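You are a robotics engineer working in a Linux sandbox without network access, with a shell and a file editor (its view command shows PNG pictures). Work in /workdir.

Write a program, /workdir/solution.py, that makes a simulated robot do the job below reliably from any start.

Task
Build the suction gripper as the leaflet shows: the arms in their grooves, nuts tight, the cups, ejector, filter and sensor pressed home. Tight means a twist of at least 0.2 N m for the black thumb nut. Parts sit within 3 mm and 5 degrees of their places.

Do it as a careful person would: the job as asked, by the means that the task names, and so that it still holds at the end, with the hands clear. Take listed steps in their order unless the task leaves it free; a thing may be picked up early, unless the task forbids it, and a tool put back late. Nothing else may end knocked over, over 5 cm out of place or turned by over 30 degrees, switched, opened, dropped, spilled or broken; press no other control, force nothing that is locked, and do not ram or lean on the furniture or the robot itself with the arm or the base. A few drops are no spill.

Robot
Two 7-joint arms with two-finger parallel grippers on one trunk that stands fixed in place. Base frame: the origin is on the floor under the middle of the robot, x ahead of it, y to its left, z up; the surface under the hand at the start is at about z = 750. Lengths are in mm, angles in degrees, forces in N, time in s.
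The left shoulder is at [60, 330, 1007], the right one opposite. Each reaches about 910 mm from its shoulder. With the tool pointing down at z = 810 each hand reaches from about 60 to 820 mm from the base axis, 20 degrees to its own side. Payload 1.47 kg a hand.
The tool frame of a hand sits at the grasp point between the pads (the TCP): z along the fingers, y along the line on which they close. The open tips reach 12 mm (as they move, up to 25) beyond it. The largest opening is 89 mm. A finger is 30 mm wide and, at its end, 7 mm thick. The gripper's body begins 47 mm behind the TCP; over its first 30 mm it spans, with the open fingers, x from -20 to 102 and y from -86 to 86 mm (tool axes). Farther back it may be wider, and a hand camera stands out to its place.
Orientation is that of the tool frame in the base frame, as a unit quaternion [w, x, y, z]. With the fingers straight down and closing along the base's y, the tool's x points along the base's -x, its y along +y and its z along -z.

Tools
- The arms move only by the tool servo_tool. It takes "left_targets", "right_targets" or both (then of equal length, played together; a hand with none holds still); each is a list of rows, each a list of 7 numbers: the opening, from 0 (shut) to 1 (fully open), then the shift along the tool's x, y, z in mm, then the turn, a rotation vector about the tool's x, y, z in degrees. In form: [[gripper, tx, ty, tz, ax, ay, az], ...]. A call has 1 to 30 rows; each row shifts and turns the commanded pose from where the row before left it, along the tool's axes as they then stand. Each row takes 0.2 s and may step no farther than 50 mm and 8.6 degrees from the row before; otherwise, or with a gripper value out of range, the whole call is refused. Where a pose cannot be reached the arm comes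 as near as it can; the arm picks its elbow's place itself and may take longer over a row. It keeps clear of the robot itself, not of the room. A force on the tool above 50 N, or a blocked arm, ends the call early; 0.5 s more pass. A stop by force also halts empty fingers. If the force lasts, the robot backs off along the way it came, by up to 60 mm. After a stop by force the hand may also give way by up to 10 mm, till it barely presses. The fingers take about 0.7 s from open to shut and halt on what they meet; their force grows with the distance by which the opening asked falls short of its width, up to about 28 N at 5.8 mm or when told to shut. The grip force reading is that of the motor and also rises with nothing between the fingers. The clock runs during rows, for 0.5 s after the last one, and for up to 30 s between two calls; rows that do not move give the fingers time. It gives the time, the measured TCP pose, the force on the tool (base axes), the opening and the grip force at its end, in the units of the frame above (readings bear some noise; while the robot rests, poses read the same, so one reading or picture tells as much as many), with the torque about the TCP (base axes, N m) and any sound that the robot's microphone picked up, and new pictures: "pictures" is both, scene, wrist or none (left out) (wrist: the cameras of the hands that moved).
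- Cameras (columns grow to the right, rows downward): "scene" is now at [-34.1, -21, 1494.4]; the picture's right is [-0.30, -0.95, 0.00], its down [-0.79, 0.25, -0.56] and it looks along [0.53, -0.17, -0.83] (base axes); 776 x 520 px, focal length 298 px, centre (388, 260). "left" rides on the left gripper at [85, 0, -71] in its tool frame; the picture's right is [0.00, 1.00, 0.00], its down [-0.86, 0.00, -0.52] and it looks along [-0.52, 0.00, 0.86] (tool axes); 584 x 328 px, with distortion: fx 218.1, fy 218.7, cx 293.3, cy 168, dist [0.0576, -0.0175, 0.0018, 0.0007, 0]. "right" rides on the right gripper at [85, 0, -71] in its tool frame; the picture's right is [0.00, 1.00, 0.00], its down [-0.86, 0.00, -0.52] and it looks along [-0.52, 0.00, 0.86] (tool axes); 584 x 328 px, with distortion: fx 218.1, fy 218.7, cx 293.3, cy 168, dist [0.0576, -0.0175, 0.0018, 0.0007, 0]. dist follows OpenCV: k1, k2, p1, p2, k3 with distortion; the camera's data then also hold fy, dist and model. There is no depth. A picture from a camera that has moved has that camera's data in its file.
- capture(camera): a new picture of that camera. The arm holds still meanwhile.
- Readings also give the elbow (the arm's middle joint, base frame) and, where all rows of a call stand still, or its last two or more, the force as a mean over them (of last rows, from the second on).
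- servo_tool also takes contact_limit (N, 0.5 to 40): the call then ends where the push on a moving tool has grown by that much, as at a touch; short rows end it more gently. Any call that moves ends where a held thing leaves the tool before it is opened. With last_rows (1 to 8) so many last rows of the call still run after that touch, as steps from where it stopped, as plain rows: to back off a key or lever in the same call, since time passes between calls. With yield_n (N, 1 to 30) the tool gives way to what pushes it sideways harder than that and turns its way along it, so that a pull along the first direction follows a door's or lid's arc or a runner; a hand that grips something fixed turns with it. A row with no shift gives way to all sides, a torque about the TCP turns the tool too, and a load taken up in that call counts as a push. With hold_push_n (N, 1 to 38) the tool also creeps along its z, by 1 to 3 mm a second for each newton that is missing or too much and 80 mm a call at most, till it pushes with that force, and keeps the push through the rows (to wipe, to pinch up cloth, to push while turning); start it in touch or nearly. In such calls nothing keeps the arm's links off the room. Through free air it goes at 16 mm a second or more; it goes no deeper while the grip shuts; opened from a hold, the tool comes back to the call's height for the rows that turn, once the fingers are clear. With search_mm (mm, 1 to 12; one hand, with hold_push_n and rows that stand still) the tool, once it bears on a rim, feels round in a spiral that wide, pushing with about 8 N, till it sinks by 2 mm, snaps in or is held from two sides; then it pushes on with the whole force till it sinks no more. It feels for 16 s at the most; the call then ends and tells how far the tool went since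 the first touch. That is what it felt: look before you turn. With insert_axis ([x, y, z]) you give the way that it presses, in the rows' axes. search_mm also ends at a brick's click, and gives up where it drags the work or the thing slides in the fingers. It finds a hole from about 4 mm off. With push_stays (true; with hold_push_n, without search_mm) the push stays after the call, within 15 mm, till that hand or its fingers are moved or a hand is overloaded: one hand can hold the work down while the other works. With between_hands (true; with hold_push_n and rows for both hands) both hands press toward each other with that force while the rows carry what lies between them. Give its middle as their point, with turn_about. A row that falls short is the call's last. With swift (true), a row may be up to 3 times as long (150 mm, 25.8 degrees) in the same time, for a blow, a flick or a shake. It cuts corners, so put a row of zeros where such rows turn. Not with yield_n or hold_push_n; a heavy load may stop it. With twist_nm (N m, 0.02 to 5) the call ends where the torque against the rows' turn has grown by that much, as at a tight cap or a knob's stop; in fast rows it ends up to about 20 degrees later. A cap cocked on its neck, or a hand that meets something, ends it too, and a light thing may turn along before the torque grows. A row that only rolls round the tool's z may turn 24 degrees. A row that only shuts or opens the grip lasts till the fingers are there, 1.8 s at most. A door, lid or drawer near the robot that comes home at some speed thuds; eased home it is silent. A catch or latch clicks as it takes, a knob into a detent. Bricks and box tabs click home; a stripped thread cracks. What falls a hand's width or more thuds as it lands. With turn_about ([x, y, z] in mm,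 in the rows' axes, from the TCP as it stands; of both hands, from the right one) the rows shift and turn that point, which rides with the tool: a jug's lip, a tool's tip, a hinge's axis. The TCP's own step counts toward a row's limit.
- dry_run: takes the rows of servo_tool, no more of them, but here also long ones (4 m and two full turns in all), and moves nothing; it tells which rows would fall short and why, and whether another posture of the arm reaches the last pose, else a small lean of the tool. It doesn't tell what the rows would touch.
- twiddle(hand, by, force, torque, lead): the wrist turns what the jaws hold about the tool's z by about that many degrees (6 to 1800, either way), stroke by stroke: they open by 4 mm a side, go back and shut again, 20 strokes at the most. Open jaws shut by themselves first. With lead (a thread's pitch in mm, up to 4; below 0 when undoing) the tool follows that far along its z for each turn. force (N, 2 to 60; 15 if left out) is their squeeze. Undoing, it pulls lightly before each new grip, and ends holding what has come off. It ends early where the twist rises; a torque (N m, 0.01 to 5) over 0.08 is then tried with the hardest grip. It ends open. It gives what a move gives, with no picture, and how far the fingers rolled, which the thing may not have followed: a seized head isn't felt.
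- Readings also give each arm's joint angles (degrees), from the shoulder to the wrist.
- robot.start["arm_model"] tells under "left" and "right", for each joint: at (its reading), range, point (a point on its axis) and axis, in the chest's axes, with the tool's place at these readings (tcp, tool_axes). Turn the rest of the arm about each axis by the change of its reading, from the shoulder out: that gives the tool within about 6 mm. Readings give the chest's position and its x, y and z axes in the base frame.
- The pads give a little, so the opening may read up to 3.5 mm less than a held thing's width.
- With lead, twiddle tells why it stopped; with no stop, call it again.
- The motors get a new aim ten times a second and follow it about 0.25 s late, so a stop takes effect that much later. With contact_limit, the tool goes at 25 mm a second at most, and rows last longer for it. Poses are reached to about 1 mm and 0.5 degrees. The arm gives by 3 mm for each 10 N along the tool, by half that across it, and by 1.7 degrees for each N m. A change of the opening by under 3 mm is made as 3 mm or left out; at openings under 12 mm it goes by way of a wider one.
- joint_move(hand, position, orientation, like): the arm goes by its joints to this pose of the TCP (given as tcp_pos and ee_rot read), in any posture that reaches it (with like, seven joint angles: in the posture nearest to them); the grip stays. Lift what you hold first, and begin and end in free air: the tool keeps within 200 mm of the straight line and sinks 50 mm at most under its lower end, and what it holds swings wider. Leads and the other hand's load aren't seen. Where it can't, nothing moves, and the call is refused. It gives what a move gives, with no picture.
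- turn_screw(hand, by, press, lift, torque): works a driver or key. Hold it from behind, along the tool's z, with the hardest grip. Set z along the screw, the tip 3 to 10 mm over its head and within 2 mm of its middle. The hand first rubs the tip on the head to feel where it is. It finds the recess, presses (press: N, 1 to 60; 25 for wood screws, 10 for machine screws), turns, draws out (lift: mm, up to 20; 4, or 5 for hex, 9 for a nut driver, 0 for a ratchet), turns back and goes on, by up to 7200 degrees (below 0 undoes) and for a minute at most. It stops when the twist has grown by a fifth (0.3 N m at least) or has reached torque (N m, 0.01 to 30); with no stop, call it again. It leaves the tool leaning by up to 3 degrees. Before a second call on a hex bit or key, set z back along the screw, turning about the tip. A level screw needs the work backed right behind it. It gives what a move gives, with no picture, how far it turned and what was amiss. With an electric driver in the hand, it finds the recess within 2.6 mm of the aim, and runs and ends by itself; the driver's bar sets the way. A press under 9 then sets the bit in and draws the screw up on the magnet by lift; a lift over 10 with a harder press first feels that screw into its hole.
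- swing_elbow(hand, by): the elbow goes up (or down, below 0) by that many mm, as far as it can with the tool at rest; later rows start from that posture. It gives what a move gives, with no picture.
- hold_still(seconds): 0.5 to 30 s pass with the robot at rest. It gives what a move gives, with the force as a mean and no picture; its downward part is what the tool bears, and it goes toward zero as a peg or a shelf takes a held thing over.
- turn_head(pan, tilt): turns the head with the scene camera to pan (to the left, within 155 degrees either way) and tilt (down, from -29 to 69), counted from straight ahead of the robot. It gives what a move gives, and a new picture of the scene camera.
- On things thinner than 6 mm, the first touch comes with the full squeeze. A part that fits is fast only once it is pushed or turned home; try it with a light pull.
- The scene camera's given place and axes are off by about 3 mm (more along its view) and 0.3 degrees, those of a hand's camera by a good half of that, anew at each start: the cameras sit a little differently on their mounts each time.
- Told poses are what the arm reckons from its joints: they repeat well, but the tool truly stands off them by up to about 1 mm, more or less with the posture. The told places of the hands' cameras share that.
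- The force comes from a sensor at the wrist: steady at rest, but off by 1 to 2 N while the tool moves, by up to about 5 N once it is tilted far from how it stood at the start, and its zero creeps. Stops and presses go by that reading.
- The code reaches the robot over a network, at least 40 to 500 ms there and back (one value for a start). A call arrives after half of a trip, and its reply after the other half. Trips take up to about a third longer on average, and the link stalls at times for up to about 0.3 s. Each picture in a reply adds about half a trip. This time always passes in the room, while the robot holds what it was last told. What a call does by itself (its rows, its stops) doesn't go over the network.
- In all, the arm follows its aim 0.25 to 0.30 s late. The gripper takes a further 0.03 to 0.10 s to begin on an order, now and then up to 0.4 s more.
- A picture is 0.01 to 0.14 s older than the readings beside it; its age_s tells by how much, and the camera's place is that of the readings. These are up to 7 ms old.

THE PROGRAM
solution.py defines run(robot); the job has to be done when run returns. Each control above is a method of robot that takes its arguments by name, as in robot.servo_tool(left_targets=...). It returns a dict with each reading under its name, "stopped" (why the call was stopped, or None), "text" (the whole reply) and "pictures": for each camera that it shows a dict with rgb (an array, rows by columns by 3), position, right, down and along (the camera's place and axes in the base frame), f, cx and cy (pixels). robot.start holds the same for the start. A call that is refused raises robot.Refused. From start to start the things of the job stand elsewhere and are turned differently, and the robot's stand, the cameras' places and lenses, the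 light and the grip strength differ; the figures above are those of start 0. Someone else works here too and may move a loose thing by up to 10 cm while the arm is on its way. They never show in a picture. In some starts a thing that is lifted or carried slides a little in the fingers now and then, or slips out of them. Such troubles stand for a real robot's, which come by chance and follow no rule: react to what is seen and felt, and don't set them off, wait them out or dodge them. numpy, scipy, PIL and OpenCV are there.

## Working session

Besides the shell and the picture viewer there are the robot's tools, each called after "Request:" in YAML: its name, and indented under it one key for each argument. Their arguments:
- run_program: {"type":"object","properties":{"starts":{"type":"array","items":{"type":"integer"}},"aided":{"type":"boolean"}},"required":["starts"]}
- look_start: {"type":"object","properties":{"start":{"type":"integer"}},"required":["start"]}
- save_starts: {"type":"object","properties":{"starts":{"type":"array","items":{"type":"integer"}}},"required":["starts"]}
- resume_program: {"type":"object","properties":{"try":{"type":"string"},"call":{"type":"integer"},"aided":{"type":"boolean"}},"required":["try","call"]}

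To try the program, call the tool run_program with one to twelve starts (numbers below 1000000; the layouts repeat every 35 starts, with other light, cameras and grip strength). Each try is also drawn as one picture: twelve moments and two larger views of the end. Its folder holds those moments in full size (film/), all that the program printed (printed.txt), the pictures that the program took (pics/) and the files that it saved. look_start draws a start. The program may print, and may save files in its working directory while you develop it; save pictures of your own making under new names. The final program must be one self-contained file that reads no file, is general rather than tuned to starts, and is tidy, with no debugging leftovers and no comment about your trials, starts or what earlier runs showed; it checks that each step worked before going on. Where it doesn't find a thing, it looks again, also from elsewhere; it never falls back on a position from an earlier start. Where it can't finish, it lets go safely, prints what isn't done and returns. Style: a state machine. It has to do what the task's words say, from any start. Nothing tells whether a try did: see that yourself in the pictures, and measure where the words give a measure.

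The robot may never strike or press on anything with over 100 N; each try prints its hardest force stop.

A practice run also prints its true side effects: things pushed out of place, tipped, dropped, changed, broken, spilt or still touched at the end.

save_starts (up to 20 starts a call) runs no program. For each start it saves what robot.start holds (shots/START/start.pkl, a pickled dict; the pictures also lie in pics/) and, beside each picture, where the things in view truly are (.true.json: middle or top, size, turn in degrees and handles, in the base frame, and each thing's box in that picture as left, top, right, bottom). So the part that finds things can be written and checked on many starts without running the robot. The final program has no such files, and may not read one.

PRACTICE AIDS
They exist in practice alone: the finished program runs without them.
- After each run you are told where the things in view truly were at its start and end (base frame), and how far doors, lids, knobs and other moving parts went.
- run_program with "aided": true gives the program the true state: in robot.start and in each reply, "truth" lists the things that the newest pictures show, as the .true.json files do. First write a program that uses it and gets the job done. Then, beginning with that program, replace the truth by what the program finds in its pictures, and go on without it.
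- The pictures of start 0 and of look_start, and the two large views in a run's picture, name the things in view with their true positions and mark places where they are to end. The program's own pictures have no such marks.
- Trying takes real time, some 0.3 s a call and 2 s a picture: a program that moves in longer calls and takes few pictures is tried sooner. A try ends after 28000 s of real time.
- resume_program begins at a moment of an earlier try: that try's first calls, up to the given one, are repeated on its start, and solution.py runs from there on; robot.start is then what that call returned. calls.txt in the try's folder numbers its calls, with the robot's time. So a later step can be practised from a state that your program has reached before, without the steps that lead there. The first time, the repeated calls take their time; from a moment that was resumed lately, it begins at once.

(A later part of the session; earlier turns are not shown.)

```bash
cd /workdir && cat src/b_models.py src/c_hands.py
```

```text
# ---------------------------------------------------------------- the things

(OTHER, TABLE, BOARD, SILVER, STEEL, BRASS, BLACK, PLATE, BLOCK, BLUE, ORANGE, RED, GREEN, WHITE, YELLOW,
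 FINGER, PAPER, CLOTH, HOLE, GREY) = range(20)

# The board and the body have their origins under the body's middle, on the board's top.
TABLE_TOP, BOARD_THICKNESS = 750.0, 8.0
STUDS = (112.0, -112.0, 0.0)
PORTS = ((26.0, 56.0), (-26.0, 56.0), (0.0, -56.0))
SOCKETS = (-200.0, -262.0, -324.0)
PANEL = (-188.8, 129.0, -370.0, 370.0, -BOARD_THICKNESS, 0.0, BOARD)
RESTS = [(15 + side * half - 4, 15 + side * half + 4, y - 15, y + 15, 0, 8, GREY)
         for y, half in ((196, 54), (258, 35), (320, 54)) for side in (-1, 1)]
BLOCKS = [(-100, -80, y - 10, y + 10, 0, 12, GREY) for y in SOCKETS]
KIT_BOARD = Solid(
    [PANEL, (-183, -164.7, -75, 75, 0, 0.2, YELLOW), *RESTS, *BLOCKS,
     *[(-94.6, -85.4, y - 4.6, y + 4.6, 12, 12.1, HOLE) for y in SOCKETS]],
    [(x, y, 0, 8, 2.9, 2.9, GREY) for x in (15, 80) for y in SOCKETS], spacing=4)
BODY = Solid(
    [(-65, 65, -90, 90, 0, 12, PLATE), (-60, -52, -40, 40, 12, 12.2, YELLOW),
     (-19.2, 19.2, -135, 135, 41, 67, SILVER),
     (19.2, 41.7, 41.3, 70.6, 43.5, 66.8, BLOCK), (-41.7, -19.2, 41.3, 70.6, 43.5, 66.8, BLOCK),
     *[(-19.2, 19.2, y + side - 2, y + side + 2, 67, 72, SILVER) for y in STUDS for side in (-14, 14)]],
    [(0, 0, 12, 32, 28, 28, SILVER), (0, 0, 32, 41, 38, 38, SILVER),
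     *[(0, y, 67, 94, 2.8, 2.8, STEEL) for y in STUDS],
     *[(x, y, 66.8, 77.4, 7.9, 7.9, BRASS) for x, y in PORTS],
     *[(x, y, 77.4, 77.5, 4.2, 4.2, HOLE) for x, y in PORTS]], spacing=3)

# What stands round the board: the leaflet behind it, stacked cloth at its left, a heap of cloth at its right.
LEAFLET = Solid([(0, 6, -210, 210, 0, 308, PAPER)], spacing=6)
LEAFLET_LEAN = Pose(spin(1, 30.8))
SURROUNDINGS = Solid(
    [(-470, 420, -800, 800, -9, -8, TABLE), (-199, 173, 403, 700, -8, 34, CLOTH), (-158, -80, -620, -428, -8, 30, CLOTH)],
    [cone for x, y, r in ((-58, -474, 77), (-8, -540, 85), (-80, -565, 70))
     for cone in lathe([(-8, 75, r, r, CLOTH), (75, 122, r, r - 30, CLOTH)], x, y)])


@dataclass(eq=False)
class Kind:
    """A kind of part. Its origin is the middle of its lower end, and z points up once it is mounted."""
    name: str
    count: int
    solid: Solid
    colour: int
    rests: tuple            # the tilts at which it can lie on a level surface
    tips: float             # how far above its lower end the fingertips should be to mount it
    lean: float             # a lean of the tool that starts to hinder mounting it
    reach: float = 0.0      # from an arm's middle to its nipples
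    squashed: float = 0.0   # a cup's width in the grip

    @property
    def width(self):
        return 2 * self.solid.high[1]

    @property
    def is_arm(self):
        return self.reach > 0

    @property
    def is_cup(self):
        return self.squashed > 0


def arm_kind(name, count, half, reach, colour):
    nipple = [(14, 18, 7.4, 7.4, BRASS), (18, 36, 6.1, 6.1, STEEL), (36, 45, 3.4, 3.4, STEEL)]
    cones = lathe(nipple, reach) + lathe(nipple, -reach) + lathe([(14, 14.1, 3.5, 3.5, HOLE)])
    return Kind(name, count, Solid([(-half, half, -10, 10, 0, 14, colour)], cones), colour, (0, 90), 6.5, 15, reach)


def turned(*profile):
    return Solid(cones=lathe(profile), spacing=1.5)


STEM = (0, 10, 4, 4, STEEL)
LONG_ARM = arm_kind('long arm', 2, 90, 78, SILVER)
SHORT_ARM = arm_kind('short arm', 1, 62, 50, BLACK)
NUT = Kind('thumb nut', 3, turned((0, 8, 6.5, 6.5, BLACK), (8, 19, 13.3, 13.3, BLACK), (19, 19.1, 3, 3, HOLE)),
           BLACK, (0, 50, 90, 180), 7, 17)
BLUE_CUP = Kind('blue cup', 4, turned((0, 12, 7.6, 7.6, BLUE), (12, 16, 7.6, 13, BLUE), (16, 19.3, 13, 8, BLUE),
                                      (19.3, 23, 8, 13, BLUE), (23, 27, 13, 8, BLUE), (27, 32, 8, 15, BLUE)),
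                BLUE, (0, 71, 83, 180), 13, 11, squashed=20)
ORANGE_CUP = Kind('orange cup', 2, turned((0, 12, 8, 8, ORANGE), (12, 18, 8, 9.2, ORANGE), (18, 25, 9.2, 18, ORANGE)),
                  ORANGE, (0, 68, 180), 12, 11, squashed=24)
EJECTOR = Kind('ejector', 1, turned(STEM, (10, 30, 9, 9, RED), (30, 46, 7.5, 7.5, RED), (46, 46.1, 5.2, 5.2, BLACK)),
               RED, (0, 90, 180), 14, 20)
FILTER = Kind('filter', 1, turned(STEM, (10, 15, 10.6, 10.6, BLACK), (15, 39, 10.2, 10.2, WHITE), (39, 43, 11, 11, WHITE)),
              WHITE, (0, 89, 180), 14, 20)
SENSOR = Kind('sensor', 1, turned(STEM, (10, 15.5, 7, 7, STEEL), (15.5, 34, 12, 12, GREEN), (34, 34.1, 4, 4, WHITE)),
              GREEN, (0, 90, 180), 15, 20)
FITTINGS = (EJECTOR, FILTER, SENSOR)
KINDS = (BLUE_CUP, ORANGE_CUP, EJECTOR, SENSOR, LONG_ARM, SHORT_ARM, NUT, FILTER)

# The gripper, in the tool's frame.
FULL_OPENING = 88.8
CAMERA_MOUNT = Pose(np.array([Y, (-0.8554, 0, -0.5180), (-0.5180, 0, 0.8554)]).T, (85, 0, -70.8))
PALM = Solid([(-28, 28, -53, 53, -75, -47, FINGER), (-38, 38, -53, 53, -150, -75, FINGER),
              (-60, -33, -16, 16, -121, -82, FINGER), (38, 110, -15, 15, -100, -67, FINGER),
              (-38, 38, -38, 38, -195, -150, FINGER)])


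def fingertip(width):
    """How far the fingers reach beyond the TCP at this opening."""
    return np.sqrt(55 ** 2 - (width / 2 - 9) ** 2) - 29.8


def fingers(width):
    """The fingers as the hand's camera sees them."""
    y, tip = width / 2, fingertip(width) - 2.45
    return Solid(mirrored([(-14.4, 13.2, y, y + 1.05, tip - 38, tip + 0.7, FINGER),
                           (-16.7, 15.5, y + 1.05, y + 7.2, tip - 39, tip, FINGER),
                           (-8.9, 7.7, y + 7.2, y + 14, tip - 50, tip - 9.3, FINGER)]), spacing=1.5)


@functools.lru_cache(maxsize=None)
def jaws(width):
    """The room that the fingers and their links take up."""
    y, tip = width / 2, fingertip(width)
    knuckle = vec(*[np.interp(width, (0, 22, 45, 89), line) for line in ((52, 62.5, 72.5, 87), (-38, -42, -50, -70))])
    corners = np.linspace(vec(y + 19, tip - 38), knuckle, 5)
    links = [(-9, 9, y, out, -75, z, FINGER) for out, z in zip(corners[1:, 0], corners[:-1, 1])]
    return Solid(mirrored([(-16, 16, y, y + 7.2, tip - 39, tip, FINGER),
                           (-9, 9, y + 7.2, y + 14, tip - 50, tip - 11, FINGER), *links]))


# ---------------------------------------------------------------- the robot

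SHOULDER = {'left': vec(60, 330, 1007), 'right': vec(60, -330, 1007)}
JOINT_SIGNS = {'left': vec(-1, 1, -1, 1, -1, 1, -1), 'right': np.ones(7)}
JOINT_LOW, JOINT_HIGH = vec(-175, -116, -175, -3, -175, -95, -175), vec(175, 118, 175, 181, 175, 178, 175)
UPPER_ARM, FOREARM, WRIST = vec(52.5, 0, 293), vec(-77.5, 0, 342.5), vec(-76, 0, 246.8)
FLANGE = spin(2, 180)
DOWN = spin(1, 180)
ARM_STYLES = ((0, 1), (25, 1), (-25, 1), (50, 1), (-50, 1), (0, -1), (30, -1), (-30, -1))


def forward(side, joints):
    """The tool's pose, the elbow and the wrist at these joint angles."""
    q = np.moveaxis(joints * JOINT_SIGNS[side], -1, 0)
    upper = spin(2, q[0]) @ spin(1, q[1]) @ spin(2, q[2])
    fore = upper @ spin(1, q[3])
    hand = fore @ spin(2, q[4]) @ spin(1, q[5])
    elbow = SHOULDER[side] + upper @ UPPER_ARM
    wrist = elbow + fore @ FOREARM
    return Pose(hand @ spin(2, q[6]) @ FLANGE, wrist + hand @ WRIST), elbow, wrist


def posture(side, tool, style):
    """Joint angles for the tool's poses with the elbow's swing and the wrist's side of style, and how
    awkward they are: inf where the arm can't take them with room to spare."""
    swing, flip = np.radians(style[0]), style[1]
    upper_length, fore_length = norm(UPPER_ARM), norm(FOREARM)
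    offset = np.degrees(np.arctan2(UPPER_ARM[0], UPPER_ARM[2]) - np.arctan2(FOREARM[0], FOREARM[2]))
    z = tool.axis
    centre = tool.pos - WRIST[2] * z - SHOULDER[side]
    along = unit(centre) - 0.3 * Z
    for _ in range(12):
        y = flip * unit(np.cross(along, z))
        wrist = centre - WRIST[0] * np.cross(y, z)
        span, out = norm(wrist), unit(wrist)
        cosine = (span ** 2 - upper_length ** 2 - fore_length ** 2) / (2 * upper_length * fore_length)
        bend = np.degrees(np.arccos(np.clip(cosine, -1, 1))) + offset
        chord = UPPER_ARM + spin(1, bend) @ FOREARM
        level = unit(np.cross(Z, out))
        hinge = np.cos(swing) * level + np.sin(swing) * np.cross(out, level)
        upper = np.stack([np.cross(hinge, out), hinge, out], -1) @ spin(1, -bearing(chord[..., (2, 0)]))
        fore = upper @ spin(1, bend)
        along = fore[..., 2]
    hand = np.stack([np.cross(y, z), y, z], -1)
    m, n = transposed(fore) @ hand, transposed(hand) @ tool.rot @ FLANGE
    sign = np.where(dot(upper[..., :2, 2], out[..., :2]) >= 0, 1.0, -1.0)
    joints = JOINT_SIGNS[side] * np.degrees(np.stack([
        np.arctan2(sign * upper[..., 1, 2], sign * upper[..., 0, 2]),
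        sign * np.arccos(np.clip(upper[..., 2, 2], -1, 1)),
        np.arctan2(sign * upper[..., 2, 1], -sign * upper[..., 2, 0]), np.radians(bend),
        np.arctan2(-m[..., 0, 1], m[..., 1, 1]), np.arctan2(-m[..., 2, 0], m[..., 2, 2]),
        np.arctan2(n[..., 1, 0], n[..., 0, 0])], -1))
    slack = upper_length + fore_length - span
    room = np.minimum(joints - JOINT_LOW, JOINT_HIGH - joints).min(-1)
    cost = (abs(style[0]) / 12 + 4 * (flip < 0) + np.maximum(25 - slack, 0) ** 2 / 60
            + np.maximum(35 - room, 0) / 5 + np.maximum(15 - abs(joints[..., 5]), 0) / 5 + abs(joints[..., 6]) / 120)
    ahead, aside, _ = np.moveaxis((wrist + SHOULDER[side]) * np.sign(SHOULDER[side]), -1, 0)
    off_trunk = ahead > 150 + 0.3 * np.maximum(130 - aside, 0)
    reached = (slack > 3) & (room > 10) & off_trunk & (norm(forward(side, joints)[0].pos - tool.pos) < 1)
    return joints, np.where(reached, cost, np.inf)


def best_posture(side, tools, rise=0.0):
    """For an array of poses: the least awkward joint angles from which the tool can also rise, and their cost."""
    joints, costs = np.zeros((len(tools), 7)), np.full(len(tools), np.inf)
    near = norm(tools.pos - WRIST[2] * tools.axis - SHOULDER[side]) < norm(UPPER_ARM) + norm(FOREARM) - WRIST[0]
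    for style in ARM_STYLES:
        todo = np.flatnonzero(near & (costs > 2 + abs(style[0]) / 12 + 4 * (style[1] < 0)))
        if len(todo):
            found, cost = posture(side, tools[todo], style)
            if rise:
                raised, cost_raised = posture(side, tools[todo].shifted(rise * Z), style)
                cost = np.where(abs(raised - found).max(-1) < 40, np.maximum(cost, cost_raised), np.inf)
            better = cost < costs[todo]
            joints[todo[better]], costs[todo[better]] = found[better], cost[better]
    return joints, costs


def postures_near(side, tools, like):
    """For each of the poses that the arm can reach, the joint angles nearest to like."""
    found, costs = map(np.array, zip(*[posture(side, tools, style) for style in ARM_STYLES]))
    changes = abs(found - like).max(-1) + costs
    return found[changes.argmin(0), np.arange(len(tools))][np.isfinite(changes.min(0))]


class Mishap(Exception):
    """A step went otherwise than planned."""


class NoWay(Mishap):
    """A move could not be made, and nothing has moved."""


class Link:
    """The connection to the robot, with its newest readings and the number of snaps that have been heard."""

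    def __init__(self, robot):
        self.robot, self.reply, self.snaps = robot, robot.start, 0

    def call(self, name, **arguments):
        try:
            reply = getattr(self.robot, name)(**arguments)
        except self.robot.Refused as refusal:
            raise NoWay(f'{name} was refused: {refusal}') from refusal
        if 'left_tcp_pos' in reply:
            self.reply = reply
        self.snaps += 'snap' in reply['text']
        return reply


class Hand:
    """One arm with its gripper. Rows go from the commanded pose, which is tracked in aim."""

    def __init__(self, link, side):
        self.link, self.side = link, side
        self.aim, self.opening = self.pose, FULL_OPENING
        self.camera, self.tint = CAMERA_MOUNT, np.zeros(3)

    def _read(self, name):
        return np.array(self.link.reply[f'{self.side}_{name}'], float)

    @property
    def pose(self):
        return Pose(Rotation.from_quat(np.roll(self._read('ee_rot'), -1)).as_matrix(), self._read('tcp_pos'))

    @property
    def joints(self):
        return self._read('joint angles')

    @property
    def width(self):
        return float(self._read('grip_width'))

    @property
    def force(self):
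        return self._read('force')

    @property
    def compliance(self):
        """How far the tool gives way to a force, in mm for each N."""
        joints, axis = self.joints, self.pose.axis
        lever = (forward(self.side, joints + 0.1 * np.eye(7))[0].pos - forward(self.side, joints)[0].pos) / np.radians(0.1)
        return 0.85e-6 * lever.T @ lever + 0.15 * (np.eye(3) + np.outer(axis, axis))

    def rows_to(self, goal, stride):
        shift, twist = goal.pos - self.aim.pos, turn_of(self.aim.rot.T @ goal.rot)
        count = int(max(1, np.ceil(norm(shift) / stride), np.ceil(norm(twist) / 6)))
        frames = self.aim.rot @ turn(np.arange(count)[:, None] * twist / count)
        return [[self.opening / FULL_OPENING, *(shift @ frame / count).tolist(), *(twist / count).tolist()]
                for frame in frames]

    def servo(self, rows, **options):
        return self.link.call('servo_tool', **{f'{self.side}_targets': rows}, **options)

    def move(self, goal, opening=None, stride=30.0, **options):
        """Goes straight toward goal and gives the reply of the last call, which may tell of a stop."""
        if opening is not None:
            self.opening = float(np.clip(opening, 0, FULL_OPENING))
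        start, rows = self.aim, self.rows_to(goal, stride)
        for first in range(0, len(rows), 30):
            reply = self.servo(rows[first:first + 30], **options)
            if reply['stopped'] and "on the row's line" in reply['text']:
                way = unit(goal.pos - start.pos)
                self.aim = Pose(goal.rot, start.pos + way * dot(self.pose.pos - start.pos, way))
                return reply
            if reply['stopped'] or 'out of reach' in reply['text']:
                self.aim = self.pose
                return reply
        self.aim = goal
        return reply

    def go(self, goal, opening=None, stride=30.0, **options):
        """Goes straight to goal through free air."""
        for _ in range(2):
            reply = self.move(goal, opening, stride, **options)
            if reply['stopped']:
                raise Mishap(f'the {self.side} hand was stopped: {reply["stopped"]}')
            if norm(self.pose.pos - goal.pos) < 2.2 and norm(turn_of(self.pose.rot.T @ goal.rot)) < 1.5:
                return
            self.aim = self.pose
        raise Mishap(f'the {self.side} hand fell short of its aim')

    def set_opening(self, opening):
        if opening != self.opening:
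            self.move(self.aim, opening)

    def swing(self, joints, halvings=2):
        """Goes straight to these joint angles, in shorter moves if a long one is refused."""
        goal = forward(self.side, joints)[0]
        quaternion = np.roll(Rotation.from_matrix(np.array(goal.rot)).as_quat(), 1)
        try:
            reply = self.link.call('joint_move', hand=self.side, position=goal.pos.tolist(),
                                   orientation=quaternion.tolist(), like=joints.tolist())
        except NoWay:
            if not halvings:
                raise
            self.swing((self.joints + joints) / 2, halvings - 1)
            return self.swing(joints, halvings - 1)
        if reply['stopped'] or norm(self.pose.pos - goal.pos) > 8:
            self.aim = self.pose
            raise Mishap(f'the {self.side} arm was stopped on its way: {reply["stopped"]}')
        self.aim = goal
```

```bash
cd /workdir && cat src/d_vision.py
```

```text
# ---------------------------------------------------------------- pictures

# How each material looks under balanced light, once lit and once shaded: share, then mean and spread of
# log brightness, log red/green and log blue/green, and how the last two change with the first. In hundredths.
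COLOURS = np.array([
#COLOURS
]).reshape(-1, 2, 9) / 100
DARK = 10.0
GLARE_SPREAD = np.float32(0.05)
EDGE_WORTH = 5.0
VARIED = (OTHER, STEEL, PAPER, CLOTH)


def colour_features(rgb):
    red, green, blue = np.moveaxis(np.log(rgb + np.float32(DARK)), -1, 0)
    return (red + green + blue) / 3, red - green, blue - green


def usual_rgb(material):
    bright, red, blue = np.moveaxis(COLOURS[material, 0, 1:4], -1, 0)
    return np.exp((bright - (red + blue) / 3)[..., None] + np.stack([red, 0 * red, blue], -1)) - DARK


def likeness(material, features, glare):
    """Log density of the pixels' colours for a material. A pixel that glares may be brighter, and has no sure hue."""
    best = np.full(glare.shape, -np.inf, np.float32)
    for row in COLOURS[material].astype(np.float32):
        (share,), mean, spread, slope = np.split(row, (1, 4, 7))
        bright = features[0] - mean[0]
        bright[glare] = np.maximum(bright[glare], 0)
        off = (bright / spread[0]) ** 2
        for i in (1, 2):
            hue = features[i] - mean[i] - slope[i - 1] * bright
            off += (hue / np.where(glare, max(spread[i], GLARE_SPREAD), spread[i])) ** 2
        peak = np.log(share / np.where(glare, 2 * GLARE_SPREAD ** 3, spread.prod())) - 2.76
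        best = np.maximum(best, peak - 5.5 * np.log1p(off / 8))
    return best


@functools.lru_cache(maxsize=None)
def straightening(lens, distortion, focal, size):
    fx, fy, cx, cy = lens
    return cv2.initUndistortRectifyMap(
        np.array([[fx, 0, cx], [0, fy, cy], [0, 0, 1]]), np.array(distortion), None,
        np.array([[focal, 0, cx], [0, focal, cy], [0, 0, 1]]), size, cv2.CV_32FC1)


@functools.lru_cache(maxsize=4)
def smoothed(view):
    return cv2.GaussianBlur(view.rgb.astype(np.float32), (0, 0), 0.6)


def crisp(rgb):
    """The picture with each pixel of a blurred edge given the colour of the edge's nearer side."""
    image = cv2.GaussianBlur(rgb.astype(np.float32), (0, 0), 0.6)
    across_x, across_y = cv2.Sobel(image, -1, 1, 0), cv2.Sobel(image, -1, 0, 1)
    way = np.arctan2(2 * dot(across_x, across_y), dot(across_x, across_x) - dot(across_y, across_y)) / 2
    pixels = np.moveaxis(np.indices(way.shape, np.float32)[::-1], 0, -1)
    one, other = (cv2.remap(image, pixels + reach * np.dstack([np.cos(way), np.sin(way)]), None, cv2.INTER_LINEAR,
                            borderMode=cv2.BORDER_REPLICATE) - image for reach in (1.5, -1.5))
    nearer = np.where((norm(one) < norm(other))[..., None], one, other)
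    return np.round(image + nearer * (dot(one, other) < 0)[..., None]).astype(np.uint8)


class View:
    """A hand camera's picture, freed of its distortion."""

    def __init__(self, hand, picture):
        left, _, right = np.linalg.svd(np.stack([picture['right'], picture['down'], picture['along']], 1))
        self.hand, self.width = hand, hand.width
        self.tool = Pose(left @ right, picture['position']) @ CAMERA_MOUNT.inverse()
        self.focal, self.centre = 1.05 * picture['f'], vec(picture['cx'], picture['cy']) - 0.5
        self.size = np.array(picture['rgb'].shape[1::-1])
        lens = (picture['f'], picture.get('fy', picture['f']), *self.centre)
        maps = straightening(lens, tuple(picture.get('dist', np.zeros(5))), self.focal, tuple(self.size.tolist()))
        self.rgb = cv2.remap(np.ascontiguousarray(picture['rgb']), *maps, cv2.INTER_CUBIC,
                             borderMode=cv2.BORDER_REPLICATE)
        self.crisp, self.gain = crisp(self.rgb), np.ones(3, np.float32)

    @property
    def camera(self):
        return self.tool @ self.hand.camera

    @property
    def smooth(self):
        return smoothed(self)

    def project(self, points):
        """Pixels and depths of points."""
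        camera = self.camera
        local = (points - camera.pos) @ camera.rot
        return self.focal * local[..., :2] / np.maximum(local[..., 2:], 5) + self.centre, local[..., 2]

    def rays(self, pixels):
        """The way from the camera through each pixel, for each mm of depth."""
        rot = self.camera.rot
        return (pixels - self.centre) / self.focal @ rot[:, :2].T + rot[:, 2]

    def frames(self, pixels, border=0):
        return ((pixels >= border) & (pixels <= self.size - 1 - border)).all(-1)

    def sample(self, image, pixels, how=cv2.INTER_LINEAR):
        return cv2.remap(image, pixels.astype(np.float32), None, how)

    def balance(self, things):
        """Sets the colour gains that give the table and the board their usual colours."""
        patch = Patch(self, things, step=6)
        ratio = np.log(usual_rgb(patch.material) / np.maximum(self.rgb[patch.window], 5))
        level, board, plain = ratio.mean(-1), patch.material == BOARD, np.isin(patch.material, (TABLE, BOARD))
        if board.sum() > 300:
            self.hand.tint = np.median((ratio - level[..., None])[board], 0)
        if plain.sum() > 100:
            self.gain = np.exp(np.percentile(level[plain], 40) + self.hand.tint).astype(np.float32)


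class Patch:
    """A part of a view, with the depth and the material that the known things give each of its pixels."""

    def __init__(self, view, things, around=None, step=1, jaws_hide=True):
        self.view, self.step = view, step
        self.low, high = np.zeros(2, int), view.size
        if around is not None:
            pixels, _ = view.project(around)
            self.low = np.clip(pixels.min(0), 0, view.size - 1).astype(int)
            high = np.clip(pixels.max(0) + 1, self.low + 1, view.size).astype(int)
        self.window = np.s_[self.low[1]:high[1]:step, self.low[0]:high[0]:step]
        self.pixels = np.stack(np.meshgrid(*[np.arange(a, b, step) for a, b in zip(self.low, high)]), -1)
        self.eye, self.rays = view.camera.pos, view.rays(self.pixels).astype(np.float32)
        self.depth = np.full(self.pixels.shape[:2], np.inf, np.float32)
        self.material = np.full(self.depth.shape, OTHER, np.uint8)
        for solid, pose in things + [(jaws(round(view.width)), view.tool)] * jaws_hide:
            self.paint(solid, pose)

    def paint(self, solid, pose):
        pixels, depths = self.view.project(pose(solid.corners))
        cells = (pixels - self.low) / self.step
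        cut = (depths.min(1) < 5)[:, None]
        size = self.depth.shape[::-1]
        lows = np.clip(np.where(cut, 0, cells.min(1)), 0, size).astype(int)
        highs = np.clip(np.where(cut, size, cells.max(1) + 1), 0, size).astype(int)
        for piece in np.flatnonzero((highs > lows).all(1) & (depths.max(1) > 5)):
            box = np.s_[lows[piece, 1]:highs[piece, 1], lows[piece, 0]:highs[piece, 0]]
            depth = solid.cast(pose, self.eye, self.rays[box].reshape(-1, 3), [piece])[0].reshape(self.depth[box].shape)
            self.material[box][depth < self.depth[box]] = solid.material[piece]
            self.depth[box] = np.minimum(depth, self.depth[box])

    def look_up(self, image, pixels):
        cells = np.clip(np.round((pixels - self.low) / self.step).astype(int), 0, np.array(image.shape[1::-1]) - 1)
        return image[cells[..., 1], cells[..., 0]]

    def clipped(self):
        """Which colours of the pale pixels are overexposed."""
        raw = self.view.crisp[self.window]
        return (raw > 248) & ((raw * self.view.gain).min(-1, keepdims=True) > 130)

    def features(self):
        rgb = self.view.crisp[self.window] * self.view.gain
        return colour_features(np.where(self.clipped, rgb.max(-1, keepdims=True), rgb))

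    def likeness(self):
        glare = self.clipped.any(-1)
        return np.array([likeness(material, self.features, glare) for material in range(len(COLOURS))])

    def nearest(self):
        """The least depth of the known things round each pixel."""
        return cv2.erode(np.minimum(self.depth, 1e4), np.ones((3, 3), np.uint8))

    def expected(self):
        """How well the known things in and next to each pixel, or else anything unknown, account for its colour."""
        best = self.likeness.max(0) - 3
        reach = np.ones((5, 5) if self.step == 1 else (3, 3), np.uint8)
        for material in np.unique(self.material):
            near = cv2.dilate((self.material == material).view(np.uint8), reach) > 0
            np.maximum(best, self.likeness[material], out=best, where=near)
        return best

    def evidence(self, material, shades=()):
        """How much better this material, also in deep shades, accounts for each pixel than the known things do."""
        bright, *hues = self.features
        shaded = [likeness(material, (bright + shade, *hues), self.clipped.any(-1)) - 1 for shade in shades]
        return np.maximum(np.max([self.likeness[material], *shaded], 0) - self.expected, -3)


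class Witness:
    """Tells how well a solid at given poses accounts for what a view shows round some place."""

    def __init__(self, view, things, solid, around, budget, shades):
        pixels, _ = view.project(around)
        outline = cv2.convexHull(np.clip(pixels, -view.size, 2 * view.size).astype(np.float32))
        step = int(np.clip(np.sqrt(cv2.contourArea(outline) / budget) + 0.5, 1, 6))
        patch = Patch(view, things, around, step)
        inside = np.zeros(patch.depth.shape, np.uint8)
        cv2.fillConvexPoly(inside, np.round((outline - patch.low) / step).astype(np.int32), 1)
        inside = inside > 0
        self.solid, self.eye, self.area = solid, patch.eye, step * step
        self.rays, self.nearest = patch.rays[inside], patch.nearest[inside] + 12
        evidence = {material: patch.evidence(material, shades)[inside] for material in set(solid.material)}
        self.evidence = np.repeat([evidence[material] for material in solid.material], 3, 0)
        number = np.where(inside, np.cumsum(inside).reshape(inside.shape) - 1, -1)
        pairs = np.c_[np.r_[number[1:].ravel(), number[:, 1:].ravel()], np.r_[number[:-1].ravel(), number[:, :-1].ravel()]]
        self.one, self.other = pairs[pairs.min(1) >= 0].T
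        shade = np.log(view.smooth[patch.window][inside] + 2 * DARK)
        contrast = norm(shade[self.one] - shade[self.other])
        self.edges = (EDGE_WORTH / step * (contrast / (contrast + 0.06 * step ** 0.5) - 0.55)).astype(np.float32)

    def judge(self, poses):
        """The evidence of colours and edges summed over the pixels that the solid would show in, and the
        number of pixels that it would cover."""
        depth, faces = self.solid.cast(poses, self.eye, self.rays)
        covered, seen = np.isfinite(depth), depth < self.nearest
        colours = (self.evidence[faces, np.arange(len(self.rays))] * seen).sum(-1)
        faces = (faces + 1) * seen
        edges = (faces[..., self.one] != faces[..., self.other]) @ self.edges
        return (colours + edges) * self.area, covered.sum(-1) * self.area


def trace_edges(patch, solid, pose, reach):
    """Looks for the solid's edges up to reach pixels from where they should show. For each edge point that
    should show it gives the point, how its pixel moves across the edge with it, the offset found and a weight."""
    view, camera = patch.view, patch.view.camera
    points, tangents = solid.edges(pose.inverse()(camera.pos))
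    points, tangents = pose(points), tangents @ pose.rot.T
    pixels, depths = view.project(points)
    keep = view.frames(pixels, 4) & (depths > 20)
    points, tangents, pixels, depths = points[keep], tangents[keep], pixels[keep], depths[keep]
    normals = unit(view.project(points + 0.1 * tangents)[0] - pixels)[:, ::-1] * (1, -1)
    probes = pixels + vec(0, 0.7, -0.7)[:, None, None] * normals
    own, faces = solid.cast(pose, camera.pos, view.rays(probes.reshape(-1, 2)))
    own, material = own.reshape(3, -1), solid.material[faces.reshape(3, -1) // 3]
    material = np.where(np.isfinite(own), material, patch.look_up(patch.material, probes))
    own = np.minimum(own, 1e4)
    hidden = patch.look_up(patch.nearest, pixels + vec(0, 1.5, -1.5)[:, None, None] * normals).min(0) < depths - 5
    keep = ~hidden & (own[0] > depths - 2.3) & ((material[1] != material[2]) | (abs(own[1] - own[2]) > 4))
    if not keep.any():
        return np.zeros((0, 3)), np.zeros((0, 3)), np.zeros(0), np.zeros(0)
    points, pixels, depths, normals, sides = points[keep], pixels[keep], depths[keep], normals[keep], material[1:, keep]

    steps = np.arange(-reach - 0.5, reach + 0.6, 0.5)
    profile = view.sample(view.smooth, pixels[:, None] + steps[:, None] * normals[:, None], cv2.INTER_CUBIC) * view.gain
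    change, steps = profile[:, 2:] - profile[:, :-2], steps[1:-1]
    contrast = usual_rgb(sides[0]) - usual_rgb(sides[1])
    foreseen = (norm(contrast) > 70) & ~np.isin(sides, VARIED).any(0)
    strength = np.where(foreseen[:, None], dot(change, unit(contrast)[:, None]), norm(change))
    peak = np.clip((strength * np.exp(-0.5 * (steps / reach) ** 2)).argmax(1), 1, len(steps) - 2)
    before, top, after = (strength[np.arange(len(peak)), peak + k] for k in (-1, 0, 1))
    offsets = steps[peak] + 0.5 * np.clip(0.5 * (before - after) / np.minimum(before - 2 * top + after, -1e-6), -1, 1)
    weights = np.minimum(top / 30, 1) * ((top >= np.maximum(before, after) - 1) & (top > 7))
    slope = np.c_[view.focal * normals, -dot(pixels - view.centre, normals)] / depths[:, None]
    return points, slope @ camera.rot.T, offsets, weights


class Fit:
    """A rigid group of (solid, place) whose pose is to be fitted to the edges in some patches. spread is the doubt
    about it for each of six moves: shifts and turns in frame, by default along its axes. A carried group rides
    with the tool."""

    def __init__(self, members, pose, spread, patches=(), frame=None, moves=np.eye(6), carried=False):
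        self.members, self.patches, self.moves, self.carried = members, patches, moves, carried
        self.frame = pose if frame is None else frame
        self.local = self.frame.inverse() @ pose
        self.spread, self.moved = np.array(spread, float), np.zeros(6)
        self.support = 0.0      # the share of its edges that show

    def pose_after(self, moved):
        rows = moved @ self.moves
        return self.frame @ Pose(turn(rows[..., 3:]), rows[..., :3]) @ self.local

    @property
    def pose(self):
        return self.pose_after(self.moved)

    def lever(self, points, slopes, base):
        frame = base @ self.frame
        arms = points - frame((self.moved @ self.moves)[:3])
        return np.c_[slopes @ frame.rot, np.radians(np.cross(arms, slopes) @ frame.rot)] @ self.moves.T

    def solved(self, reaches=(4, 3, 2, 2)):
        fit_edges([self], reaches)
        return self


def fit_edges(fits, reaches, cameras=None):
    """Moves the fits, and those of the hands' cameras if given, till the edges meet those in the pictures."""
    cameras = cameras or {}
    every = [*fits, *cameras.values()]
    columns = {fit: np.s_[6 * i:6 * i + 6] for i, fit in enumerate(every)}
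    stiffness = np.concatenate([fit.spread for fit in every]) ** -2
    for reach in reaches:
        normal, pull = np.diag(stiffness), -stiffness * np.concatenate([fit.moved for fit in every])
        for fit in fits:
            found = [np.zeros(0, bool)]
            for patch, (solid, place) in itertools.product(fit.patches, fit.members):
                view = patch.view
                base = view.tool if fit.carried else Pose()
                points, slopes, offsets, weights = trace_edges(patch, solid, base @ fit.pose @ place, reach)
                found.append((weights > 0) & (abs(offsets) < 1))
                lever = np.zeros((len(points), len(pull)))
                lever[:, columns[fit]] = fit.lever(points, slopes, base)
                if view.hand in cameras:
                    lever[:, columns[cameras[view.hand]]] = -cameras[view.hand].lever(points, slopes, view.tool)
                weights = 2 * weights / (1 + (offsets / (0.2 * reach)) ** 2) / (1 + len(points) / 400)
                normal += lever.T @ (lever * weights[:, None])
                pull += lever.T @ (weights * offsets)
            found = np.concatenate(found)
            fit.support = found.sum() / max(len(found), 20)
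        step = np.linalg.solve(normal, pull)
        for fit in every:
            fit.moved += step[columns[fit]]
        for hand, fit in cameras.items():
            hand.camera = fit.pose
```

```bash
cd /workdir && sed -n 1,260p src/e_world.py
```

```text
# ---------------------------------------------------------------- the world as it is known

class Relief:
    """The heights of things over the table, in square cells."""
    CELL, CORNER, SHAPE = 2.0, vec(100, -1000), (520, 1000)

    def __init__(self, heights):
        self.heights = heights

    @classmethod
    def level(cls, height):
        return cls(np.full(cls.SHAPE, height, np.float32))

    def cells(self, points):
        rows, columns = (np.clip(((points[..., i] - self.CORNER[i]) / self.CELL).astype(np.int32), 0, self.SHAPE[i] - 1)
                         for i in (0, 1))
        return rows * self.SHAPE[1] + columns

    def plus(self, things):
        heights = self.heights.copy()
        for solid, pose in things:
            points = pose(solid.skin(1.4))
            np.maximum.at(heights.ravel(), self.cells(points), points[:, 2].astype(np.float32))
        return Relief(heights)

    def widened(self, by):
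        size = 2 * round(abs(by) / self.CELL) + 1
        shape = cv2.getStructuringElement(cv2.MORPH_ELLIPSE if size < 22 else cv2.MORPH_RECT, (size, size))
        return Relief((cv2.dilate if by > 0 else cv2.erode)(self.heights, shape))

    def gaps(self, points):
        """How far each point is above the relief."""
        return points[..., 2] - self.heights.ravel()[self.cells(points)]


class Chart:
    """What several views show on level planes, in the cells of a frame, and where shapes fit it."""
    CELL = 4.0

    def __init__(self, patches, frame, xs, ys):
        self.patches, self.frame, self.corner = patches, frame, vec(xs[0], ys[0])
        xs, ys = np.arange(*xs, self.CELL), np.arange(*ys, self.CELL)
        self.points = grid(xs, ys, [0]).reshape(len(xs), len(ys), 3)

    def layer(self, height, image_of):
        total, weight = np.zeros(self.points.shape[:2]), np.full(self.points.shape[:2], 0.15)
        for patch in self.patches:
            pixels, depths = patch.view.project(self.frame(self.points + height * Z))
            seen = patch.view.frames(pixels) & (depths > 20) & (patch.look_up(patch.nearest, pixels) > depths - 25)
            worth = seen * (300 / np.maximum(depths, 200)) ** 2
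            total += worth * patch.view.sample(image_of(patch), (pixels - patch.low) / patch.step)
            weight += worth
        return (total / weight).astype(np.float32)

    def evidence(self, height, material):
        return self.layer(height, lambda patch: patch.evidence(material))

    def places(self, shapes, yaws, apart=20):
        """Yields (score, pose) for the best places of a figure, the best first. shapes pairs layers with the
        rectangles (x0, x1, y0, y1, weight) that should lie on them."""
        best, turned = np.full(self.points.shape[:2], -np.inf), np.zeros(self.points.shape[:2])
        half = max(np.hypot(np.abs(box[:2]).max(), np.abs(box[2:4]).max()) for _, boxes in shapes for box in boxes)
        line = np.arange(-(half // self.CELL), half // self.CELL + 1) * self.CELL
        for yaw in yaws:
            x, y, _ = (grid(line, line, [0]) @ spin(2, yaw)).T
            score = 0
            for layer, boxes in shapes:
                masks = [(x >= x0) & (x <= x1) & (y >= y0) & (y <= y1) for x0, x1, y0, y1, _ in boxes]
                kernel = sum(mask * box[4] / max(mask.sum(), 1) for mask, box in zip(masks, boxes))
                score = score + cv2.filter2D(layer, -1, kernel.reshape(len(line), -1), borderType=cv2.BORDER_CONSTANT)
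            turned[score > best] = yaw
            best = np.maximum(best, score)
        while True:
            cell = np.unravel_index(best.argmax(), best.shape)
            yield best[cell], self.frame @ Pose(spin(2, turned[cell]), self.points[cell])
            best[norm(self.points - self.points[cell]) < apart] = -np.inf


@dataclass(eq=False)
class Part:
    """A part whose place is known, with the views that have shown it there."""
    kind: Kind
    pose: Pose
    views: list = field(default_factory=list)
    slot: object = None
    stays_free: bool = False

    @property
    def middle(self):
        return self.pose(self.kind.solid.middle)

    @property
    def thing(self):
        return self.kind.solid, self.pose


@dataclass(eq=False)
class Slot:
    """A place for a part on the body, or on the arm in another slot."""
    name: str
    kind: Kind
    seat: Pose
    entry: float            # how far above its seat the part first meets the stud, nipple or port
    slack: float            # how far above its seat it comes to rest unless it is pressed or turned
    snaps: bool = False     # whether it is a push fit
    carrier: object = None
    part: Part = None
    place: Pose = None      # where the part was seen, in the body's frame
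    tried: bool = False     # whether a part has been brought to it
    fast: bool = False      # whether the part has been felt or heard to be home
    done: bool = False


def leaflet_slots():
    """The slots in the order in which the leaflet fills them."""
    sides = ('left', 'right', 'middle')
    arms = [Slot(f'{side} arm', kind, Pose(pos=(0, y, 67)), 27, 0)
            for side, kind, y in zip(sides, (LONG_ARM, LONG_ARM, SHORT_ARM), STUDS)]
    nuts = [Slot(f'{side} nut', NUT, Pose(pos=(0, y, 81)), 13, 5.3) for side, y in zip(sides, STUDS)]
    cups = [Slot(f'{end} cup of the {arm.name}', kind, Pose(pos=(sign * arm.kind.reach, 0, 35.7)), 9.3, 7.5, True, arm)
            for arm, kind in zip(arms, (BLUE_CUP, BLUE_CUP, ORANGE_CUP)) for end, sign in (('far', 1), ('near', -1))]
    fittings = [Slot(kind.name, kind, Pose(pos=(*port, 67.4)), 10, 4.4, True) for kind, port in zip(FITTINGS, PORTS)]
    return arms + nuts + cups + fittings


def tumbled(kind, guesses):
    """Poses from rows of the part's middle, yaw, pitch and roll."""
    rot = spin(2, guesses[..., 3]) @ spin(1, guesses[..., 4]) @ spin(0, guesses[..., 5])
    return Pose(rot, guesses[..., :3] - rot @ kind.solid.middle)


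def guess_of(kind, pose):
    middle = pose(kind.solid.middle)
    if kind.is_arm:
        return np.r_[middle, Rotation.from_matrix(np.array(pose.rot)).as_euler('ZYX', degrees=True)]
    return np.r_[middle, bearing(pose.axis), angle(pose.axis, Z), 0]


def at_rest(kind, guesses):
    """The guesses, each turned to the nearest way in which the part can lie on a level surface."""
    free, level = (5, 4) if kind.is_arm else (4, 5)
    rests = np.r_[kind.rests, np.negative(kind.rests)]
    guesses = guesses.copy()
    guesses[:, free] = rests[abs(guesses[:, free, None] - rests).argmin(1)]
    guesses[:, level] = 0
    return guesses


def bulk_of(kind):
    """The middle of what has the part's own colour."""
    bounds = kind.solid.bounds[kind.solid.material == kind.colour]
    return np.average(bounds.mean(2), 0, np.ptp(bounds, axis=2).prod(1))


def all_ways(kind, place):
    """Guesses for the ways in which a part may lie with its bulk at a place."""
    if kind.is_arm:
        ways = grid([bearing(place.rot[:, 0])], [0], (0, 0, 0, 20, -20, 40, -40, 55, -55, 90, -90, 90, -90))
    else:
        ways = np.r_[grid([0, 90, 180], [0, 180], [0]), grid(np.arange(0, 360, 60), [30], [0]),
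                     grid(np.arange(0, 360, 24), [rest for rest in kind.rests if 0 < rest < 180], [0])]
    guesses = np.c_[np.tile(place.pos, (len(ways), 1)), ways]
    guesses[:, :3] += tumbled(kind, guesses).rot @ (kind.solid.middle - bulk_of(kind))
    return guesses


def evolve(scores_of, guesses, scale, rounds, tidy=None):
    """The best row that is bred from the guesses. Each round keeps some rows and gives each a brood, shifted and
    turned at random by so much."""
    random = np.random.default_rng(0)
    best, scores = guesses, np.zeros(len(guesses))
    for keep, brood, shift, twist in rounds:
        best = best[np.argsort(-scores, kind='stable')[:keep]]
        rows = np.repeat(best, brood, 0)
        child = np.arange(len(rows)) % brood > 0
        noise = random.normal(size=rows.shape) * (random.random(rows.shape) < 0.65)
        rows += noise * scale * np.repeat((shift, twist), 3) * child[:, None]
        if tidy:
            tidy(rows, child[:, None] & (random.random((len(rows), 2)) < (0.45, 0.65)))
        scores = scores_of(rows).reshape(len(best), brood)
        best, scores = rows.reshape(len(best), brood, 6)[np.arange(len(best)), scores.argmax(1)], scores.max(1)
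    return best[scores.argmax()]


def quality_of(witnesses, pose):
    """The mean evidence for a pose: about 2 where a part is there, under 0.5 where it isn't."""
    evidence, area = np.sum([witness.judge(pose) for witness in witnesses], 0)
    return evidence / max(area, 150)


class World:
    """Where the board, the body and the parts are, as the pictures have shown."""
    WIDE = ((48, 7, 5.0, 10), (16, 18, 4.0, 10), (9, 26, 2.8, 7), (5, 40, 2.0, 5), (3, 50, 1.3, 3.5),
            (2, 60, 0.8, 2.2), (1, 80, 0.5, 1.4), (1, 80, 0.3, 1.0))
    CLOSE = ((6, 40, 2.0, 5), (6, 30, 1.3, 3.5), (4, 30, 1.0, 2.5), *WIDE[5:])
    NARROW = ((999, 1, 0, 0), (12, 16, 3, 3), (6, 24, 2, 2), (3, 36, 1.2, 1.2), (2, 40, 0.7, 0.7), (1, 60, 0.4, 0.4), (1, 60, 0.2, 0.2))
    SHADES = 0.5, 1.0       # by how much the log brightness of a part may sink under the hand
    WORK_AREA = (-420, 270), (-540, 540)
    OUTLINED = 0.45                     # the share of its edges that shows a part to be there
    THERE, STILL_THERE = 0.6, 0.3       # the qualities that show a part somewhere, and where it is expected

    def __init__(self):
        self.board = self.body = self.leaflet = self.floor = None
        self.bench = self.firm_bench = Relief.level(TABLE_TOP + 130)
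        self.body_lost = False
        self.parts, self.slots = [], leaflet_slots()
        self.sockets = [Slot('socket', None, Pose(pos=(-90, y, 3)), 9, 0) for y in SOCKETS]

    def seat(self, slot):
        if slot in self.sockets:
            return self.board @ slot.seat
        if slot.carrier:
            return self.body @ (slot.carrier.place if slot.carrier.part else slot.carrier.seat) @ slot.seat
        return self.body @ slot.seat

    def mounted(self):
        return [slot for slot in self.slots if slot.part]

    def loose(self, kind=None):
        return [part for part in self.parts if part.slot not in self.slots and kind in (None, part.kind)]

    def missing(self, kind):
        return kind.count - sum(part.kind is kind for part in self.parts)

    def put(self, part, pose, slot=None):
        """Notes that a part is at this pose now, in a slot or in none."""
        if part.slot and part.slot is not slot:
            part.slot.part, part.slot.fast, part.slot.done = None, False, False
        part.pose, part.slot = pose, slot
        if slot:
            slot.part, slot.place = part, self.body.inverse() @ pose

    def forget(self, part):
        self.put(part, part.pose)
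        self.parts.remove(part)

    def move_body(self, pose):
        self.body = pose
        for slot in self.mounted():
            slot.part.pose = pose @ slot.place

    def things(self, without=()):
        """The known things as (solid, pose); without names parts, or the solids of the board or the body."""
        fixed = [(SURROUNDINGS, self.board), (KIT_BOARD, self.board), (LEAFLET, self.leaflet), (BODY, self.body)]
        return ([thing for thing in fixed if thing[1] is not None and thing[0] not in without]
                + [part.thing for part in self.parts if part not in without])

    def relief(self, without=(), firm=False):
        return (self.firm_bench if firm else self.bench).plus(self.things([SURROUNDINGS, KIT_BOARD, LEAFLET, *without]))

    @staticmethod
    def bareness(patch):
        """1 where the table's blue shows, -1 elsewhere."""
        return np.clip((patch.features[2] - patch.features[1] - 0.2) * 10, -1, 1)

    def find_board(self, views):
        """Looks for the board as a rectangle with bare table round it."""
        chart = Chart([Patch(view, [], step=2) for view in views], Pose(pos=(0, 0, TABLE_TOP + BOARD_THICKNESS)),
                      (200, 1000), (-750, 750))
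```

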